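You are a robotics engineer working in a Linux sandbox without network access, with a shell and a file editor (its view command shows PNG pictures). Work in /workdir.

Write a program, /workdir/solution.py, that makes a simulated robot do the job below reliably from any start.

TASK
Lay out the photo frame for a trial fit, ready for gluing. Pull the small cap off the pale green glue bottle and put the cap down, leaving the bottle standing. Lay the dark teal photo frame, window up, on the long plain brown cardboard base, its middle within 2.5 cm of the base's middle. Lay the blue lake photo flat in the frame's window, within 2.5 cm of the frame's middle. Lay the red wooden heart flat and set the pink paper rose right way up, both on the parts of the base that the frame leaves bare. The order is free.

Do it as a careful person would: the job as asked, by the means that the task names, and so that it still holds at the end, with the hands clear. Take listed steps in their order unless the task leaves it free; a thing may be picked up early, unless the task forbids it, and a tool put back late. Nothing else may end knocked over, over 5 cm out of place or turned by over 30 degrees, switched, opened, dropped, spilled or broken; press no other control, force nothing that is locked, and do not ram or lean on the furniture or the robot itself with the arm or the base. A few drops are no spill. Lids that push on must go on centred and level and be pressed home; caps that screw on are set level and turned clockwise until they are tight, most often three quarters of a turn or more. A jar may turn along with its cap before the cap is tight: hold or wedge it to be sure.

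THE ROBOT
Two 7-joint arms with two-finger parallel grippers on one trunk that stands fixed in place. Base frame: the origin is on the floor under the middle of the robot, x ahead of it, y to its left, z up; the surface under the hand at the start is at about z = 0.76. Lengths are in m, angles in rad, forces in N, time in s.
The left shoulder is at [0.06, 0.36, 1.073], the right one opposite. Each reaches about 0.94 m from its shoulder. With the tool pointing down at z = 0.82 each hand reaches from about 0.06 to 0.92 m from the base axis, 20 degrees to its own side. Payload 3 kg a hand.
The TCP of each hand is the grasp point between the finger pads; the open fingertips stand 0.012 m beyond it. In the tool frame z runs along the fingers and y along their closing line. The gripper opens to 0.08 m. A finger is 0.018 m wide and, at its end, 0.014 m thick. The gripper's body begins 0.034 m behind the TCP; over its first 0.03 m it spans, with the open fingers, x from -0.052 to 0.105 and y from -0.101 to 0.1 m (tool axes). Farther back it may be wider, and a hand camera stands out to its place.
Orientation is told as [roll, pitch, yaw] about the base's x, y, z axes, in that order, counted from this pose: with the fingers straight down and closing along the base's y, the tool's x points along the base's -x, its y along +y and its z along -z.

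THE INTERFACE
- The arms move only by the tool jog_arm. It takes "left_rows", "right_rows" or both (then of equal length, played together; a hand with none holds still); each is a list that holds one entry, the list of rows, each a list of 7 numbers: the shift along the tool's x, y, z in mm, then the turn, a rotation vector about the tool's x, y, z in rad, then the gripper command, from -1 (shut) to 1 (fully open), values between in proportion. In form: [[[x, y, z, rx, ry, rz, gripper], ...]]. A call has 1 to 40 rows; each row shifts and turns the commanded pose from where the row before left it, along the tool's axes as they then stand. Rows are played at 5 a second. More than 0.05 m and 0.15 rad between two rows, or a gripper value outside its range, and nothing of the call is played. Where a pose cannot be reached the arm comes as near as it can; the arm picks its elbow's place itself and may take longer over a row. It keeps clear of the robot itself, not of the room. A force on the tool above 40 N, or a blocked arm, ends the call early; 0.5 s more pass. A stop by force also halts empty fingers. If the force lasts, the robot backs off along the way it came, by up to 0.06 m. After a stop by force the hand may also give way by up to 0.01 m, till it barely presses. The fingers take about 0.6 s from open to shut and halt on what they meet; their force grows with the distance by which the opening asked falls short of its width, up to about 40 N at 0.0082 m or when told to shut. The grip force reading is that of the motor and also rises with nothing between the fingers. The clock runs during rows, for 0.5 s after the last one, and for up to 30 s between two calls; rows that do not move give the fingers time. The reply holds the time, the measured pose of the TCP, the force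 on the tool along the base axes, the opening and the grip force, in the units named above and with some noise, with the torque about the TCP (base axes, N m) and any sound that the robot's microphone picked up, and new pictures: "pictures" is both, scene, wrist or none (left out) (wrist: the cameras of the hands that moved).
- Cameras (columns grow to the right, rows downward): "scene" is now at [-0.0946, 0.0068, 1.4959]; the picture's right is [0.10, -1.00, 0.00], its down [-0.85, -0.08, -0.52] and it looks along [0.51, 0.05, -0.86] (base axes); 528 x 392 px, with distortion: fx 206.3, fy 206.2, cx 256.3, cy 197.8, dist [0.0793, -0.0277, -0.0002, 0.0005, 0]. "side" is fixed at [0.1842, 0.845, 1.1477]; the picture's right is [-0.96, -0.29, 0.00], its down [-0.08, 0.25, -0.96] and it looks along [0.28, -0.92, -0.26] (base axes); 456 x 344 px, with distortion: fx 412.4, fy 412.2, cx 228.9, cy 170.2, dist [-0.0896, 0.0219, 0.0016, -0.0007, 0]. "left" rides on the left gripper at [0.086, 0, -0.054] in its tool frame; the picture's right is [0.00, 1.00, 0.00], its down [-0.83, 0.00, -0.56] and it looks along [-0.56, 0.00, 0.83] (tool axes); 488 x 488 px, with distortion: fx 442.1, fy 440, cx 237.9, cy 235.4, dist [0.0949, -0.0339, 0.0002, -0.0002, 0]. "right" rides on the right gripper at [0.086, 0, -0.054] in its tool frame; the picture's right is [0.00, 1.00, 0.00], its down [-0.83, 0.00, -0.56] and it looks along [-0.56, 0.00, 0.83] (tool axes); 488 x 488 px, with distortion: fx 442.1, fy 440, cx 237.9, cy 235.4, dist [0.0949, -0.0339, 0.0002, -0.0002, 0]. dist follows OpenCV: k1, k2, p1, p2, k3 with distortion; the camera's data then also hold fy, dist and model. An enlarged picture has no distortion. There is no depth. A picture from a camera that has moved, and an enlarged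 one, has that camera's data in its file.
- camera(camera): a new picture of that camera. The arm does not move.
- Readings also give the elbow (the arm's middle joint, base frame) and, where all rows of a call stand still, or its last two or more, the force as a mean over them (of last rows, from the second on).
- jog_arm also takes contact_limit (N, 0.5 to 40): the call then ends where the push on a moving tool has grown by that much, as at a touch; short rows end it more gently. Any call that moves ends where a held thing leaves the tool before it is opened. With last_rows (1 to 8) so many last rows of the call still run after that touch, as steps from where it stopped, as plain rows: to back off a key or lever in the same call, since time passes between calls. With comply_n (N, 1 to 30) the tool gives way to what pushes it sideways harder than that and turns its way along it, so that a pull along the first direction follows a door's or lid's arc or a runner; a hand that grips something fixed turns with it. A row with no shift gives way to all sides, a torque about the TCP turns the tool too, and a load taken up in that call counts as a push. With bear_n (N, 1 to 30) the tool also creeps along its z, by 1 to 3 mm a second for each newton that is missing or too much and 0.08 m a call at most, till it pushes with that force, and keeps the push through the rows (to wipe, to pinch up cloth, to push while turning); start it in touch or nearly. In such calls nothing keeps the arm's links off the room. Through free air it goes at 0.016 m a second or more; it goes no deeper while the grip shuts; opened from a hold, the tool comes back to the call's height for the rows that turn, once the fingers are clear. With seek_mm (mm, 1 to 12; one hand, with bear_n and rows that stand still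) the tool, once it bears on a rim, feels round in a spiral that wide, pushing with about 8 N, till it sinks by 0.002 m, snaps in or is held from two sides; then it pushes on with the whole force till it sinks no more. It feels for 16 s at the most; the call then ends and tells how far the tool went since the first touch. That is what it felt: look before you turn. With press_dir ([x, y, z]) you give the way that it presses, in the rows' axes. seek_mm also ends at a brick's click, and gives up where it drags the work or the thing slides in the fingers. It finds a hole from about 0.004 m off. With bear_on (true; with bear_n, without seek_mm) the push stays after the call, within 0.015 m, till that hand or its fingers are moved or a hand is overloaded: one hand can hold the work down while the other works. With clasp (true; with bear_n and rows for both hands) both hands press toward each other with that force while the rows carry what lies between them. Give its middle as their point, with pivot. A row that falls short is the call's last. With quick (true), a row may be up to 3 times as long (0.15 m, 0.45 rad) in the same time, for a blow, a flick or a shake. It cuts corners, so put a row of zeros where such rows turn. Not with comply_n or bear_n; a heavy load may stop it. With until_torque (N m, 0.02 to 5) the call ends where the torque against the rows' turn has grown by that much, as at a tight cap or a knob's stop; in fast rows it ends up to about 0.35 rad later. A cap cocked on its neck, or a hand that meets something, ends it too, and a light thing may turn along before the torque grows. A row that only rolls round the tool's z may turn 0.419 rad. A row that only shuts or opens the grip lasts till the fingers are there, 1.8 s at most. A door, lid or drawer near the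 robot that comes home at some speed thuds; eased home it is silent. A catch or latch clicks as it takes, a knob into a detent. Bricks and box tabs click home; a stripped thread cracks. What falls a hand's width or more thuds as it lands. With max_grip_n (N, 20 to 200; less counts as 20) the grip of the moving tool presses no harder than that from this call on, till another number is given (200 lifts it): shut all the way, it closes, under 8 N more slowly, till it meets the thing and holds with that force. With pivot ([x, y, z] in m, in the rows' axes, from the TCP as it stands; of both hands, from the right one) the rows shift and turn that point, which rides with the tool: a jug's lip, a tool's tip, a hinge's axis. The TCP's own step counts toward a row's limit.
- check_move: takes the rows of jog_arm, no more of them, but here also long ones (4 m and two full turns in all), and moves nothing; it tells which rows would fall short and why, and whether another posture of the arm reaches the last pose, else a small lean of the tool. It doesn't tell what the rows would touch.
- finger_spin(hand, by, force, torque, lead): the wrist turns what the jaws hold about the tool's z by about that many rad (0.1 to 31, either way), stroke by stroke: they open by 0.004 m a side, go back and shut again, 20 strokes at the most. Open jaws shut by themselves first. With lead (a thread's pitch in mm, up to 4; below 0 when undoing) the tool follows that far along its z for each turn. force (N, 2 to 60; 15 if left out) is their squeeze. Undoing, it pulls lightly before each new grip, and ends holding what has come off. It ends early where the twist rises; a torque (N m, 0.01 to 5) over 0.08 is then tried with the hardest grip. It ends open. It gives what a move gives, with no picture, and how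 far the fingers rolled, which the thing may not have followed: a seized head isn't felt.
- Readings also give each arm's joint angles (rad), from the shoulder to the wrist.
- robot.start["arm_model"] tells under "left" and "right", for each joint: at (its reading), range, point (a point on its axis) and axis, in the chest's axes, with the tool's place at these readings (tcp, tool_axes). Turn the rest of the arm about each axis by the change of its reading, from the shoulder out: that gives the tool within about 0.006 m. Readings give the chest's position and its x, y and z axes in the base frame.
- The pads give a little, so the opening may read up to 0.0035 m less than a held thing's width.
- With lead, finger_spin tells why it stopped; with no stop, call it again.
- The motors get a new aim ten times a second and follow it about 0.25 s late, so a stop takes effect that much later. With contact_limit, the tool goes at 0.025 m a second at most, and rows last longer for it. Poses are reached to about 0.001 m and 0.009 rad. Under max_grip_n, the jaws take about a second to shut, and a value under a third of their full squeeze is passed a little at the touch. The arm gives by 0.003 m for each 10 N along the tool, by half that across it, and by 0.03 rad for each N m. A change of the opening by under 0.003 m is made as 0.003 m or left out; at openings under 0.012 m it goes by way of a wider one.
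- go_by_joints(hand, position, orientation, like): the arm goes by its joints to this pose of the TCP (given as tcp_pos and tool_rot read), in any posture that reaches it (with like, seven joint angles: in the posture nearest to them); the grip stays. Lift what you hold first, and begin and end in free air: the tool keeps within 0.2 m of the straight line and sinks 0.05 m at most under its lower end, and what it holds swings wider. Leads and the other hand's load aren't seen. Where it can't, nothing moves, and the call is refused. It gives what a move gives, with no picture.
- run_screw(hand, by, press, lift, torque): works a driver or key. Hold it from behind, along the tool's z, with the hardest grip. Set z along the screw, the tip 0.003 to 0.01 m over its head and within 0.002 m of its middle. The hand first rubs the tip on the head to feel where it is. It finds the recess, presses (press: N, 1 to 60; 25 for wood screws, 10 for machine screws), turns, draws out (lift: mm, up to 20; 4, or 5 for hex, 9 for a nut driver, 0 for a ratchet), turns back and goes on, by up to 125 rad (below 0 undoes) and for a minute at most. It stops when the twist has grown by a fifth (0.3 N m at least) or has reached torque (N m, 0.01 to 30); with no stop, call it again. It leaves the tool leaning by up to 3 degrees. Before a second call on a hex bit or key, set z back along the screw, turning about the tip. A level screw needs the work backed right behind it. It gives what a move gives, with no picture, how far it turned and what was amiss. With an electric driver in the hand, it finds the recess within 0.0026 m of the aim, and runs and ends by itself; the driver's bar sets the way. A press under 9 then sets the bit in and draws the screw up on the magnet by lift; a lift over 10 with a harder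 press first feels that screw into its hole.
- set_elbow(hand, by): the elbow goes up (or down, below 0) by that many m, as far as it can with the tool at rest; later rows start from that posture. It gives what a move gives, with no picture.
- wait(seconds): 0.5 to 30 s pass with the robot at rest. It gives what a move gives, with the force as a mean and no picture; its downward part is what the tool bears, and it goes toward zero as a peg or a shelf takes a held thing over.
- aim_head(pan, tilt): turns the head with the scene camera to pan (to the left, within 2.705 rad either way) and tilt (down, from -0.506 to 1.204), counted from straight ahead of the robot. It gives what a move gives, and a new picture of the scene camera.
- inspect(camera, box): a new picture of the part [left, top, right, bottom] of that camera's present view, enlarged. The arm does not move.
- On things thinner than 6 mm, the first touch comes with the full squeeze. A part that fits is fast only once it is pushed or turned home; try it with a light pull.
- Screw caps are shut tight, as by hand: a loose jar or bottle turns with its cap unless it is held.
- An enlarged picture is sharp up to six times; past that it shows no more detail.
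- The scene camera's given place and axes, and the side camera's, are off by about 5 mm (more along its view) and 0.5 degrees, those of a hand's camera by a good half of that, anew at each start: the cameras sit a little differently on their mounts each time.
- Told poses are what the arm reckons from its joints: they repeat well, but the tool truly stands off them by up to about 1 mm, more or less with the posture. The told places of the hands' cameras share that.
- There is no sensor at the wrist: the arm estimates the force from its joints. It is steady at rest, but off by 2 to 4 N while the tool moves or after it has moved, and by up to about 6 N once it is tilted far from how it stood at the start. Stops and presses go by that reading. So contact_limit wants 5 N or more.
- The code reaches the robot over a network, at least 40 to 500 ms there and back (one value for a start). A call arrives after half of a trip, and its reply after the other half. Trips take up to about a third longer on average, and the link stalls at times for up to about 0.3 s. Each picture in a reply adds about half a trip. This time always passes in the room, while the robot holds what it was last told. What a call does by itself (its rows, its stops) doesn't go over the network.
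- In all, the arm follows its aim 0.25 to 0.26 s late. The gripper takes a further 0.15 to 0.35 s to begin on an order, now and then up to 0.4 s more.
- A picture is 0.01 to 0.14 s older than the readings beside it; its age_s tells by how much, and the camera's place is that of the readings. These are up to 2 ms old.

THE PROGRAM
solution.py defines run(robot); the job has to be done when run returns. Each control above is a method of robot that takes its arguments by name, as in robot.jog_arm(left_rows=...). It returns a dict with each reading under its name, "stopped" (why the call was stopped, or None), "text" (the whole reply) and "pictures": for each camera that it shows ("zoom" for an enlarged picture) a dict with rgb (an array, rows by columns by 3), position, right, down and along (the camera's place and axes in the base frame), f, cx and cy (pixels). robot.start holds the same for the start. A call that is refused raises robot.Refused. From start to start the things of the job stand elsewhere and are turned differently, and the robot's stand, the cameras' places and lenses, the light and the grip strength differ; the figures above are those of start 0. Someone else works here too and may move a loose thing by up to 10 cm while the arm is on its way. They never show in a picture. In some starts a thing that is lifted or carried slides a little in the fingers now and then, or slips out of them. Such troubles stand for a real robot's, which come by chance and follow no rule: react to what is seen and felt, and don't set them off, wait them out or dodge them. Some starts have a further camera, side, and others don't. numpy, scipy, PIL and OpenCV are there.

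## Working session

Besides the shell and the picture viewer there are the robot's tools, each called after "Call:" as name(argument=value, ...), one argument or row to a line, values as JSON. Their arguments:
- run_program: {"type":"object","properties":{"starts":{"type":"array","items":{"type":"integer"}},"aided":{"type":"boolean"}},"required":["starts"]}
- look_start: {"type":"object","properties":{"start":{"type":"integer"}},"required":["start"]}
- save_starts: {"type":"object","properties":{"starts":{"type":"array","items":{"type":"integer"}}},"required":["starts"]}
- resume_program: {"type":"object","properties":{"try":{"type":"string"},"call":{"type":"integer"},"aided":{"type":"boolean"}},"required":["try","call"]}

Start 0 reads:
t: 0.0
left_tcp_pos: [0.6296, 0.2819, 1.0747]
left_tool_rot: [0.0, 0.0, 0.0]
left_contact_force: [0.0, 0.0, 0.0]
left_torque: [0.0, 0.0, 0.0]
left_opening: 0.08
left_grip_force: 0.1
left_joint angles: [0.087, 0.079, 0.049, 1.96, -0.003, 1.103, 0.14]
left_elbow: [0.1659, 0.347, 1.3819]
right_tcp_pos: [0.5343, -0.2419, 1.0892]
right_tool_rot: [0.0, -0.002, 0.002]
right_contact_force: [0.0, 0.0, 0.0]
right_torque: [0.0, 0.0, 0.0]
right_opening: 0.08
right_grip_force: 0.1
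right_joint angles: [0.124, -0.19, 0.113, 2.236, 0.024, 1.093, 0.223]
right_elbow: [0.0789, -0.3477, 1.3989]
chest position: [0.0001, -0.0001, 1.073]
chest axes: [[1.0, -0.0002, 0.0], [0.0002, 1.0, 0.0], [0.0, 0.0, 1.0]]
head pan, tilt: [0.098, 1.028]
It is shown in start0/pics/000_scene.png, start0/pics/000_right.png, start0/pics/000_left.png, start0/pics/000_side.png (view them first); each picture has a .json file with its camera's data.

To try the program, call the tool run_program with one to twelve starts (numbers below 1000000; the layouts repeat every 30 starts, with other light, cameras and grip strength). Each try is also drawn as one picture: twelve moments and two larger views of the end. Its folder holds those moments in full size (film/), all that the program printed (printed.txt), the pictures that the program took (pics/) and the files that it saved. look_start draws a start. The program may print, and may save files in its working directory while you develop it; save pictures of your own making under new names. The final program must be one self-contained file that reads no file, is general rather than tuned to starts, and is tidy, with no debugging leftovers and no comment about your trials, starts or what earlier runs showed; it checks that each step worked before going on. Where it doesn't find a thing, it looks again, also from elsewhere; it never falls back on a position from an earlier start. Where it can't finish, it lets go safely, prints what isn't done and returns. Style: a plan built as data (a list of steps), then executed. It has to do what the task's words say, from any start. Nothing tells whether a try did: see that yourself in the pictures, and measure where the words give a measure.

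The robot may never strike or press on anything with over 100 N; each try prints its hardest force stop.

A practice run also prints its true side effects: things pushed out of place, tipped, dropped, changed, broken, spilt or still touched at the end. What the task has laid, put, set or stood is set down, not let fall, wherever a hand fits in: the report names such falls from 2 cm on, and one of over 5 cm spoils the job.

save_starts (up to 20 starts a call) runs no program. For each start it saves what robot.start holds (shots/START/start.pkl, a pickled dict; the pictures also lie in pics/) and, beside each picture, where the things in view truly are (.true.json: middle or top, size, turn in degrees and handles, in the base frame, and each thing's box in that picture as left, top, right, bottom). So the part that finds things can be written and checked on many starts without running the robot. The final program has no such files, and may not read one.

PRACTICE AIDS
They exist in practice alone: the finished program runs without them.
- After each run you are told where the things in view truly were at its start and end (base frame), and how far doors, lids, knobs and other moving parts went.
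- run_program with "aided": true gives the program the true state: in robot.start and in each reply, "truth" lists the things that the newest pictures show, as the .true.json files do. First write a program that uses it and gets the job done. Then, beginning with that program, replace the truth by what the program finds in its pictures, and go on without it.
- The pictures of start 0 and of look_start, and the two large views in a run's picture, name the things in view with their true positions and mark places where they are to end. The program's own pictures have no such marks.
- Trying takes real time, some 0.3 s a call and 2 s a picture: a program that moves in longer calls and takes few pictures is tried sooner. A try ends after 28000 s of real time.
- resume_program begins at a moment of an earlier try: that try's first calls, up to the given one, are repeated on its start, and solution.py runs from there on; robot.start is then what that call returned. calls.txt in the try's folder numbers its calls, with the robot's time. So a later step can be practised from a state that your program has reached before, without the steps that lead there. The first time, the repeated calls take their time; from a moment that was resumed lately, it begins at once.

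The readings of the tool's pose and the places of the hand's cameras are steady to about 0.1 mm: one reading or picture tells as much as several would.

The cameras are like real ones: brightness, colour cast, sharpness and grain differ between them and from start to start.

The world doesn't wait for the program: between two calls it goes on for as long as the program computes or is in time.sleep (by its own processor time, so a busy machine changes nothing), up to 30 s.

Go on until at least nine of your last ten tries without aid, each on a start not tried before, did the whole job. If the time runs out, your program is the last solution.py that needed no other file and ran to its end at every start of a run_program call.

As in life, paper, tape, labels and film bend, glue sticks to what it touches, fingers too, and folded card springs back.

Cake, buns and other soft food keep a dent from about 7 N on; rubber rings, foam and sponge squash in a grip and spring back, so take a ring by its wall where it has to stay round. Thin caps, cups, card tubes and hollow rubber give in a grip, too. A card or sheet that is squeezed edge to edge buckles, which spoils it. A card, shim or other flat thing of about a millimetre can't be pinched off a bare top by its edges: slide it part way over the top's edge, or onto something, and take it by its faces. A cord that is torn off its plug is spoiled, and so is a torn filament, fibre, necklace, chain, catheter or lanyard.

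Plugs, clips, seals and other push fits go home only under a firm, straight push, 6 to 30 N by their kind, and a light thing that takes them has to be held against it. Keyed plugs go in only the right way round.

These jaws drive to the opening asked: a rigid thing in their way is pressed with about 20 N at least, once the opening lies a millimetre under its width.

```bash
cd /workdir; ls -laR . | head -50; cat start0/pics/*.json; nproc; free -g; python3 -c "import cv2, scipy, numpy; print(cv2.__version__, scipy.__version__, numpy.__version__)"; pip list 2>/dev/null | head -50
```

```text
.:
total 16
drwxr-xr-x  4 agent agent 4096 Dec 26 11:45 .
drwxr-xr-x 22 root  root  4096 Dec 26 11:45 ..
drwxr-xr-x  2 agent agent 4096 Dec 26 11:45 pics
drwxr-xr-x  3 agent agent 4096 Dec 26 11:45 start0

./pics:
total 8
drwxr-xr-x 2 agent agent 4096 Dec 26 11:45 .
drwxr-xr-x 4 agent agent 4096 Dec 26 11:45 ..

./start0:
total 12
drwxr-xr-x 3 agent agent 4096 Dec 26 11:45 .
drwxr-xr-x 4 agent agent 4096 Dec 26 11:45 ..
drwxr-xr-x 2 agent agent 4096 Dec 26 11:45 pics

./start0/pics:
total 1188
drwxr-xr-x 2 agent agent   4096 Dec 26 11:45 .
drwxr-xr-x 3 agent agent   4096 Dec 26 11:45 ..
-rw-r--r-- 1 agent agent    272 Jan  1  1970 000_left.json
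-rw-r--r-- 1 agent agent 268122 Jan  1  1970 000_left.png
-rw-r--r-- 1 agent agent    275 Jan  1  1970 000_right.json
-rw-r--r-- 1 agent agent 354221 Jan  1  1970 000_right.png
-rw-r--r-- 1 agent agent    276 Jan  1  1970 000_scene.json
-rw-r--r-- 1 agent agent 325560 Jan  1  1970 000_scene.png
-rw-r--r-- 1 agent agent    275 Jan  1  1970 000_side.json
-rw-r--r-- 1 agent agent 233594 Jan  1  1970 000_side.png
{"position": [0.5447, 0.282, 1.129], "right": [0.0007, 1.0, -0.0001], "down": [0.827, -0.0005, 0.5622], "along": [0.5622, -0.0005, -0.827], "f": 442.1, "cx": 237.9, "cy": 235.4, "fy": 440.0, "dist": [0.0949, -0.0339, 0.0002, -0.0002, 0], "model": "radial", "age_s": 0.041}{"position": [0.4491, -0.2419, 1.1424], "right": [-0.0009, 1.0, 0.0008], "down": [0.8262, 0.0003, 0.5633], "along": [0.5633, 0.0011, -0.8262], "f": 442.1, "cx": 237.9, "cy": 235.4, "fy": 440.0, "dist": [0.0949, -0.0339, 0.0002, -0.0002, 0], "model": "radial", "age_s": 0.033}{"position": [-0.0946, 0.0068, 1.4959], "right": [0.0967, -0.9953, 0.0], "down": [-0.8518, -0.0828, -0.5172], "along": [0.5148, 0.05, -0.8559], "f": 206.3, "cx": 256.3, "cy": 197.8, "fy": 206.2, "dist": [0.0793, -0.0277, -0.0002, 0.0005, 0], "model": "radial", "age_s": 0.028}{"position": [0.1842, 0.845, 1.1477], "right": [-0.9569, -0.2904, 0.0], "down": [-0.0769, 0.2534, -0.9643], "along": [0.28, -0.9228, -0.2648], "f": 412.4, "cx": 228.9, "cy": 170.2, "fy": 412.2, "dist": [-0.0896, 0.0219, 0.0016, -0.0007, 0], "model": "radial", "age_s": 0.101}2
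               total        used        free      shared  buff/cache   available
Mem:               3           0           3           0           0           3
Swap:              0           0           0
4.12.0 1.16.1 2.3.5
```

View /workdir/start0/pics/000_scene.png

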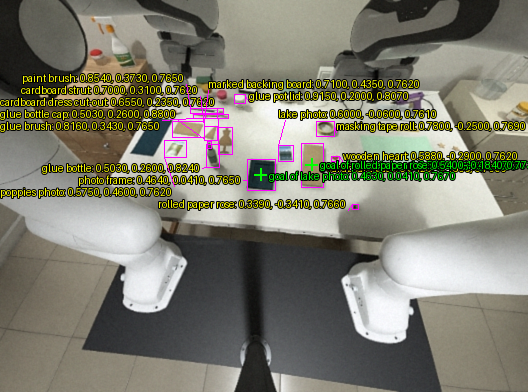

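View /workdir/start0/pics/000_right.png

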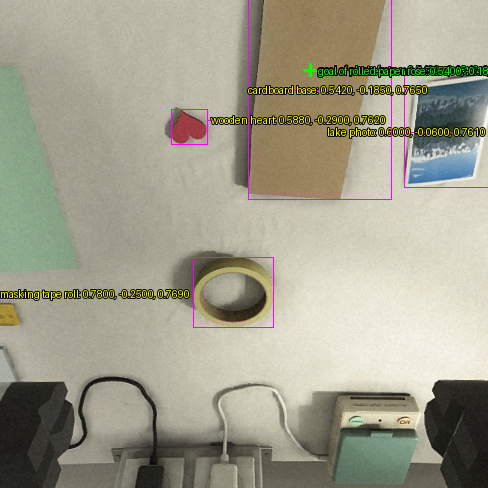

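View /workdir/start0/pics/000_left.png

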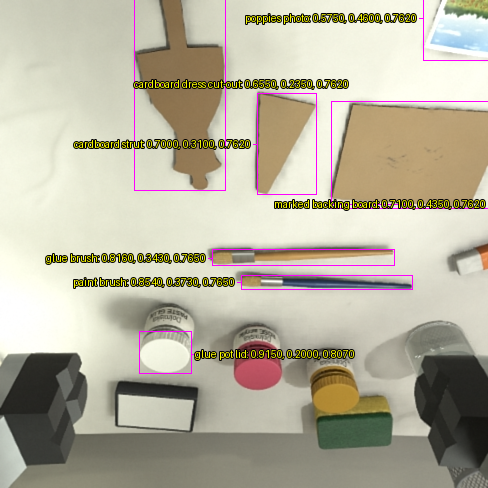

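View /workdir/start0/pics/000_side.png

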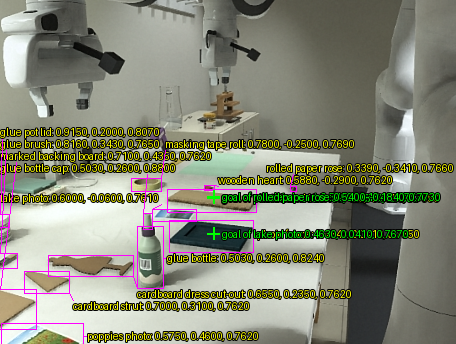

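Call:
save_starts(
  starts=[0,1,2,3,4,5,6,7,8,9,10,11,12,13,14,15,16,17,18,19],
)

```text
shots/0: start.pkl, pics/000_scene.true.json, pics/000_right.true.json, pics/000_left.true.json, pics/000_side.true.json
shots/1: start.pkl, pics/000_scene.true.json, pics/000_right.true.json, pics/000_left.true.json, pics/000_side.true.json
shots/2: start.pkl, pics/000_scene.true.json, pics/000_right.true.json, pics/000_left.true.json, pics/000_side.true.json
shots/3: start.pkl, pics/000_scene.true.json, pics/000_right.true.json, pics/000_left.true.json, pics/000_side.true.json
shots/4: start.pkl, pics/000_scene.true.json, pics/000_right.true.json, pics/000_left.true.json, pics/000_side.true.json
shots/5: start.pkl, pics/000_scene.true.json, pics/000_right.true.json, pics/000_left.true.json, pics/000_side.true.json
shots/6: start.pkl, pics/000_scene.true.json, pics/000_right.true.json, pics/000_left.true.json, pics/000_side.true.json
shots/7: start.pkl, pics/000_scene.true.json, pics/000_right.true.json, pics/000_left.true.json, pics/000_side.true.json
shots/8: start.pkl, pics/000_scene.true.json, pics/000_right.true.json, pics/000_left.true.json, pics/000_side.true.json
shots/9: start.pkl, pics/000_scene.true.json, pics/000_right.true.json, pics/000_left.true.json, pics/000_side.true.json
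shots/10: start.pkl, pics/000_scene.true.json, pics/000_right.true.json, pics/000_left.true.json, pics/000_side.true.json
shots/11: start.pkl, pics/000_scene.true.json, pics/000_right.true.json, pics/000_left.true.json, pics/000_side.true.json
shots/12: start.pkl, pics/000_scene.true.json, pics/000_right.true.json, pics/000_left.true.json, pics/000_side.true.json
shots/13: start.pkl, pics/000_scene.true.json, pics/000_right.true.json, pics/000_left.true.json, pics/000_side.true.json
shots/14: start.pkl, pics/000_scene.true.json, pics/000_right.true.json, pics/000_left.true.json, pics/000_side.true.json
shots/15: start.pkl, pics/000_scene.true.json, pics/000_right.true.json, pics/000_left.true.json, pics/000_side.true.json
shots/16: start.pkl, pics/000_scene.true.json, pics/000_right.true.json, pics/000_left.true.json, pics/000_side.true.json
shots/17: start.pkl, pics/000_scene.true.json, pics/000_right.true.json, pics/000_left.true.json, pics/000_side.true.json
shots/18: start.pkl, pics/000_scene.true.json, pics/000_right.true.json, pics/000_left.true.json, pics/000_side.true.json
shots/19: start.pkl, pics/000_scene.true.json, pics/000_right.true.json, pics/000_left.true.json, pics/000_side.true.json
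```

Call:
save_starts(
  starts=[20,21,22,23,24,25,26,27,28,29,30,31,32,33,34,35,36,37,38,39],
)

```text
shots/20: start.pkl, pics/000_scene.true.json, pics/000_right.true.json, pics/000_left.true.json, pics/000_side.true.json
shots/21: start.pkl, pics/000_scene.true.json, pics/000_right.true.json, pics/000_left.true.json, pics/000_side.true.json
shots/22: start.pkl, pics/000_scene.true.json, pics/000_right.true.json, pics/000_left.true.json, pics/000_side.true.json
shots/23: start.pkl, pics/000_scene.true.json, pics/000_right.true.json, pics/000_left.true.json, pics/000_side.true.json
shots/24: start.pkl, pics/000_scene.true.json, pics/000_right.true.json, pics/000_left.true.json, pics/000_side.true.json
shots/25: start.pkl, pics/000_scene.true.json, pics/000_right.true.json, pics/000_left.true.json, pics/000_side.true.json
shots/26: start.pkl, pics/000_scene.true.json, pics/000_right.true.json, pics/000_left.true.json, pics/000_side.true.json
shots/27: start.pkl, pics/000_scene.true.json, pics/000_right.true.json, pics/000_left.true.json, pics/000_side.true.json
shots/28: start.pkl, pics/000_scene.true.json, pics/000_right.true.json, pics/000_left.true.json, pics/000_side.true.json
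shots/29: start.pkl, pics/000_scene.true.json, pics/000_right.true.json, pics/000_left.true.json, pics/000_side.true.json
shots/30: start.pkl, pics/000_scene.true.json, pics/000_right.true.json, pics/000_left.true.json, pics/000_side.true.json
shots/31: start.pkl, pics/000_scene.true.json, pics/000_right.true.json, pics/000_left.true.json, pics/000_side.true.json
shots/32: start.pkl, pics/000_scene.true.json, pics/000_right.true.json, pics/000_left.true.json, pics/000_side.true.json
shots/33: start.pkl, pics/000_scene.true.json, pics/000_right.true.json, pics/000_left.true.json, pics/000_side.true.json
shots/34: start.pkl, pics/000_scene.true.json, pics/000_right.true.json, pics/000_left.true.json, pics/000_side.true.json
shots/35: start.pkl, pics/000_scene.true.json, pics/000_right.true.json, pics/000_left.true.json, pics/000_side.true.json
shots/36: start.pkl, pics/000_scene.true.json, pics/000_right.true.json, pics/000_left.true.json, pics/000_side.true.json
shots/37: start.pkl, pics/000_scene.true.json, pics/000_right.true.json, pics/000_left.true.json, pics/000_side.true.json
shots/38: start.pkl, pics/000_scene.true.json, pics/000_right.true.json, pics/000_left.true.json, pics/000_side.true.json
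shots/39: start.pkl, pics/000_scene.true.json, pics/000_right.true.json, pics/000_left.true.json, pics/000_side.true.json
```

```bash
cd /workdir; ls -R shots/0; cat shots/0/pics/000_scene.true.json; python3 -c "
import pickle
d=pickle.load(open('shots/0/start.pkl','rb'))
for k,v in d.items():
    if k=='pictures':
        for c,p in v.items(): print(c,{a:(b.shape if hasattr(b,'shape') and a=='rgb' else b) for a,b in p.items()})
    else: print(repr(k),repr(v))
"
```

```text
shots/0:
pics
start.pkl

shots/0/pics:
000_left.json
000_left.png
000_left.true.json
000_right.json
000_right.png
000_right.true.json
000_scene.json
000_scene.png
000_scene.true.json
000_side.json
000_side.png
000_side.true.json
{"time_s": 0.0, "things": [{"name": "glue bottle", "centre": [0.503, 0.26, 0.824], "size": [0.039, 0.039, 0.128], "yaw": 53.0, "tilt": 0, "foot_top_z": [0.76, 0.888], "box": [206, 144, 219, 167]}, {"name": "photo frame", "centre": [0.464, 0.041, 0.765], "size": [0.113, 0.157, 0.01], "yaw": -90.0, "tilt": 0, "foot_top_z": [0.76, 0.77], "box": [247, 159, 275, 190]}, {"name": "cardboard base", "top": [0.54, -0.184, 0.77], "size": [0.072, 0.216], "yaw": 87.0}, {"name": "lake photo", "centre": [0.6, -0.06, 0.761], "corners": [[0.652, -0.086, 0.76], [0.644, -0.023, 0.76], [0.548, -0.034, 0.76], [0.556, -0.098, 0.76]], "top_z": 0.762, "own_corners": [[0.548, -0.034, 0.76], [0.556, -0.098, 0.76], [0.652, -0.086, 0.76], [0.644, -0.023, 0.76]], "lies_open": 1.0, "box": [278, 145, 293, 161]}, {"name": "wooden heart", "centre": [0.588, -0.29, 0.762], "size": [0.032, 0.029, 0.004], "yaw": -76.0, "tilt": 0, "foot_top_z": [0.76, 0.764], "box": [331, 156, 339, 161]}, {"name": "cardboard base", "centre": [0.542, -0.185, 0.765], "size": [0.106, 0.238, 0.01], "yaw": 91.0, "tilt": 0, "foot_top_z":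 [0.76, 0.77], "box": [301, 143, 323, 187]}, {"name": "rolled paper rose", "centre": [0.339, -0.341, 0.766], "size": [0.025, 0.024, 0.012], "yaw": -109.0, "tilt": 0, "foot_top_z": [0.76, 0.772], "box": [352, 204, 358, 209]}, {"name": "glue bottle cap", "centre": [0.503, 0.26, 0.88], "size": [0.015, 0.015, 0.023], "yaw": 53.0, "tilt": 0, "foot_top_z": [0.869, 0.892], "box": [207, 141, 211, 148]}, {"name": "cardboard dress cut-out", "centre": [0.655, 0.235, 0.762], "size": [0.067, 0.172, 0.003], "yaw": -85.0, "tilt": 0, "foot_top_z": [0.76, 0.763], "box": [218, 127, 232, 154]}, {"name": "cardboard strut", "centre": [0.7, 0.31, 0.762], "size": [0.048, 0.09, 0.003], "yaw": -102.0, "tilt": 0, "foot_top_z": [0.76, 0.763], "box": [204, 126, 217, 140]}, {"name": "marked backing board", "centre": [0.71, 0.435, 0.762], "size": [0.09, 0.13, 0.003], "yaw": -4.0, "tilt": 0, "foot_top_z": [0.76, 0.763], "box": [172, 121, 204, 137]}, {"name": "poppies photo", "centre": [0.575, 0.46, 0.762], "corners": [[0.628, 0.484, 0.76], [0.532, 0.499, 0.76], [0.522, 0.436, 0.76], [0.618, 0.421, 0.76]], "top_z": 0.763, "own_corners": [[0.532, 0.499, 0.76], [0.522, 0.436, 0.76], [0.618, 0.421, 0.76], [0.628, 0.484, 0.76]], "lies_open": 1.0, "box": [164, 140, 186, 157]}, {"name": "glue brush", "centre": [0.816, 0.343, 0.765], "size": [0.184, 0.019, 0.01], "yaw": -86.0, "tilt": 9, "foot_top_z": [0.757, 0.774], "box": [193, 114, 228, 118]}, {"name": "paint brush", "centre": [0.854, 0.373, 0.765], "size": [0.184, 0.013, 0.01], "yaw": -93.0, "tilt": 9, "foot_top_z": [0.756, 0.773], "box": [190, 108, 223, 113]}, {"name": "glue pot lid", "centre": [0.915, 0.2, 0.807], "size": [0.053, 0.053, 0.012], "yaw": -90.0, "tilt": 0, "foot_top_z": [0.801, 0.813], "box": [234, 94, 245, 103]}, {"name": "masking tape roll",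 "centre": [0.78, -0.25, 0.769], "size": [0.088, 0.088, 0.018], "yaw": -90.0, "tilt": 0, "foot_top_z": [0.76, 0.778], "box": [316, 121, 334, 136]}]}'stopped' None
'text' 't: 0.0\nleft_tcp_pos: [0.6296, 0.2819, 1.0747]\nleft_tool_rot: [0.0, 0.0, 0.0]\nleft_contact_force: [0.0, 0.0, 0.0]\nleft_torque: [0.0, 0.0, 0.0]\nleft_opening: 0.08\nleft_grip_force: 0.1\nleft_joint angles: [0.087, 0.079, 0.049, 1.96, -0.003, 1.103, 0.14]\nleft_elbow: [0.1659, 0.347, 1.3819]\nright_tcp_pos: [0.5343, -0.2419, 1.0892]\nright_tool_rot: [0.0, -0.002, 0.002]\nright_contact_force: [0.0, 0.0, 0.0]\nright_torque: [0.0, 0.0, 0.0]\nright_opening: 0.08\nright_grip_force: 0.1\nright_joint angles: [0.124, -0.19, 0.113, 2.236, 0.024, 1.093, 0.223]\nright_elbow: [0.0789, -0.3477, 1.3989]\nchest position: [0.0001, -0.0001, 1.073]\nchest axes: [[1.0, -0.0002, 0.0], [0.0002, 1.0, 0.0], [0.0, 0.0, 1.0]]\nhead pan, tilt: [0.098, 1.028]'
't' 0.0
'left_tcp_pos' [0.6296, 0.2819, 1.0747]
'left_tool_rot' [0.0, 0.0, 0.0]
'left_contact_force' [0.0, 0.0, 0.0]
'left_torque' [0.0, 0.0, 0.0]
'left_opening' 0.08
'left_grip_force' 0.1
'left_joint angles' [0.087, 0.079, 0.049, 1.96, -0.003, 1.103, 0.14]
'left_elbow' [0.1659, 0.347, 1.3819]
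'right_tcp_pos' [0.5343, -0.2419, 1.0892]
'right_tool_rot' [0.0, -0.002, 0.002]
'right_contact_force' [0.0, 0.0, 0.0]
'right_torque' [0.0, 0.0, 0.0]
'right_opening' 0.08
'right_grip_force' 0.1
'right_joint angles' [0.124, -0.19, 0.113, 2.236, 0.024, 1.093, 0.223]
'right_elbow' [0.0789, -0.3477, 1.3989]
'chest position' [0.0001, -0.0001, 1.073]
'chest axes' [[1.0, -0.0002, 0.0], [0.0002, 1.0, 0.0], [0.0, 0.0, 1.0]]
'head pan, tilt' [0.098, 1.028]
scene {'position': array([-0.0946,  0.0068,  1.4959]), 'right': array([ 0.0967, -0.9953,  0.    ]), 'down': array([-0.8518, -0.0828, -0.5172]), 'along': array([ 0.5148,  0.05  , -0.8559]), 'f': 206.3, 'cx': 256.3, 'cy': 197.8, 'fy': 206.2, 'dist': array([ 0.0793, -0.0277, -0.0002,  0.0005,  0.    ]), 'model': 'radial', 'age_s': 0.028, 'rgb': (392, 528, 3)}
right {'position': array([ 0.4491, -0.2419,  1.1424]), 'right': array([-9.e-04,  1.e+00,  8.e-04]), 'down': array([8.262e-01, 3.000e-04, 5.633e-01]), 'along': array([ 0.5633,  0.0011, -0.8262]), 'f': 442.1, 'cx': 237.9, 'cy': 235.4, 'fy': 440.0, 'dist': array([ 0.0949, -0.0339,  0.0002, -0.0002,  0.    ]), 'model': 'radial', 'age_s': 0.033, 'rgb': (488, 488, 3)}
left {'position': array([0.5447, 0.282 , 1.129 ]), 'right': array([ 7.e-04,  1.e+00, -1.e-04]), 'down': array([ 8.270e-01, -5.000e-04,  5.622e-01]), 'along': array([ 5.622e-01, -5.000e-04, -8.270e-01]), 'f': 442.1, 'cx': 237.9, 'cy': 235.4, 'fy': 440.0, 'dist': array([ 0.0949, -0.0339,  0.0002, -0.0002,  0.    ]), 'model': 'radial', 'age_s': 0.041, 'rgb': (488, 488, 3)}
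side {'position': array([0.1842, 0.845 , 1.1477]), 'right': array([-0.9569, -0.2904,  0.    ]), 'down': array([-0.0769,  0.2534, -0.9643]), 'along': array([ 0.28  , -0.9228, -0.2648]), 'f': 412.4, 'cx': 228.9, 'cy': 170.2, 'fy': 412.2, 'dist': array([-0.0896,  0.0219,  0.0016, -0.0007,  0.    ]), 'model': 'radial', 'age_s': 0.101, 'rgb': (344, 456, 3)}
'arm_model' {'left': {'at': [0.08744, 0.07871, 0.04957, 1.96088, -0.00436, 1.10252, 0.13963], 'range': [[-2.86234, 2.86234], [-1.72788, 1.72788], [-2.86234, 2.86234], [0.10472, 3.03687], [-2.86234, 2.86234], [-0.57596, 3.12414], [-3.64774, 2.07694]], 'point': [[0.06, 0.36, 0.0], [0.06, 0.36, 0.0], [0.0848, 0.3578, 0.315], [0.1662, 0.3466, 0.3085], [0.5425, 0.2943, 0.2087], [0.5425, 0.2943, 0.2087], [0.6296, 0.2821, 0.1017]], 'axis': [[0.0, 0.0, -1.0], [0.0874, 0.9962, 0.0], [-0.0784, 0.0069, -0.9969], [0.1365, 0.9906, -0.0039], [-0.8836, 0.1236, 0.4517], [0.1384, 0.9904, -0.0001], [0.0003, 0.0, 1.0]], 'slides': [False, False, False, False, False, False, False], 'tcp': [0.6296, 0.2821, 0.0017], 'tool_axes': [[-1.0, -0.0007, 0.0003], [-0.0007, 1.0, 0.0], [-0.0003, 0.0, -1.0]]}, 'right': {'at': [0.12427, -0.19076, 0.11397, 2.23664, 0.02443, 1.09345, 0.2227], 'range': [[-2.86234, 2.86234], [-1.72788, 1.72788], [-2.86234, 2.86234], [0.10472, 3.03687], [-2.86234, 2.86234], [-0.57596, 3.12414], [-3.64774, 2.07694]], 'point': [[0.06, -0.36, 0.0], [0.06, -0.36, 0.0], [0.0005, -0.3674, 0.3103], [0.0792, -0.3481, 0.3258], [0.4483, -0.2615, 0.2231], [0.4483, -0.2615, 0.2231], [0.5342, -0.2418, 0.1162]], 'axis': [[0.0, 0.0, 1.0], [-0.124, 0.9923, 0.0], [-0.1882, -0.0235, 0.9819], [-0.2341, 0.972, -0.0216], [0.8664, 0.1985, -0.4583], [-0.2233, 0.9748, 0.0001], [0.0012, 0.0004, -1.0]], 'slides': [False, False, False, False, False, False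, False], 'tcp': [0.5343, -0.2418, 0.0162], 'tool_axes': [[-1.0, -0.0024, -0.0012], [-0.0024, 1.0, 0.0004], [0.0012, 0.0004, -1.0]]}}
```

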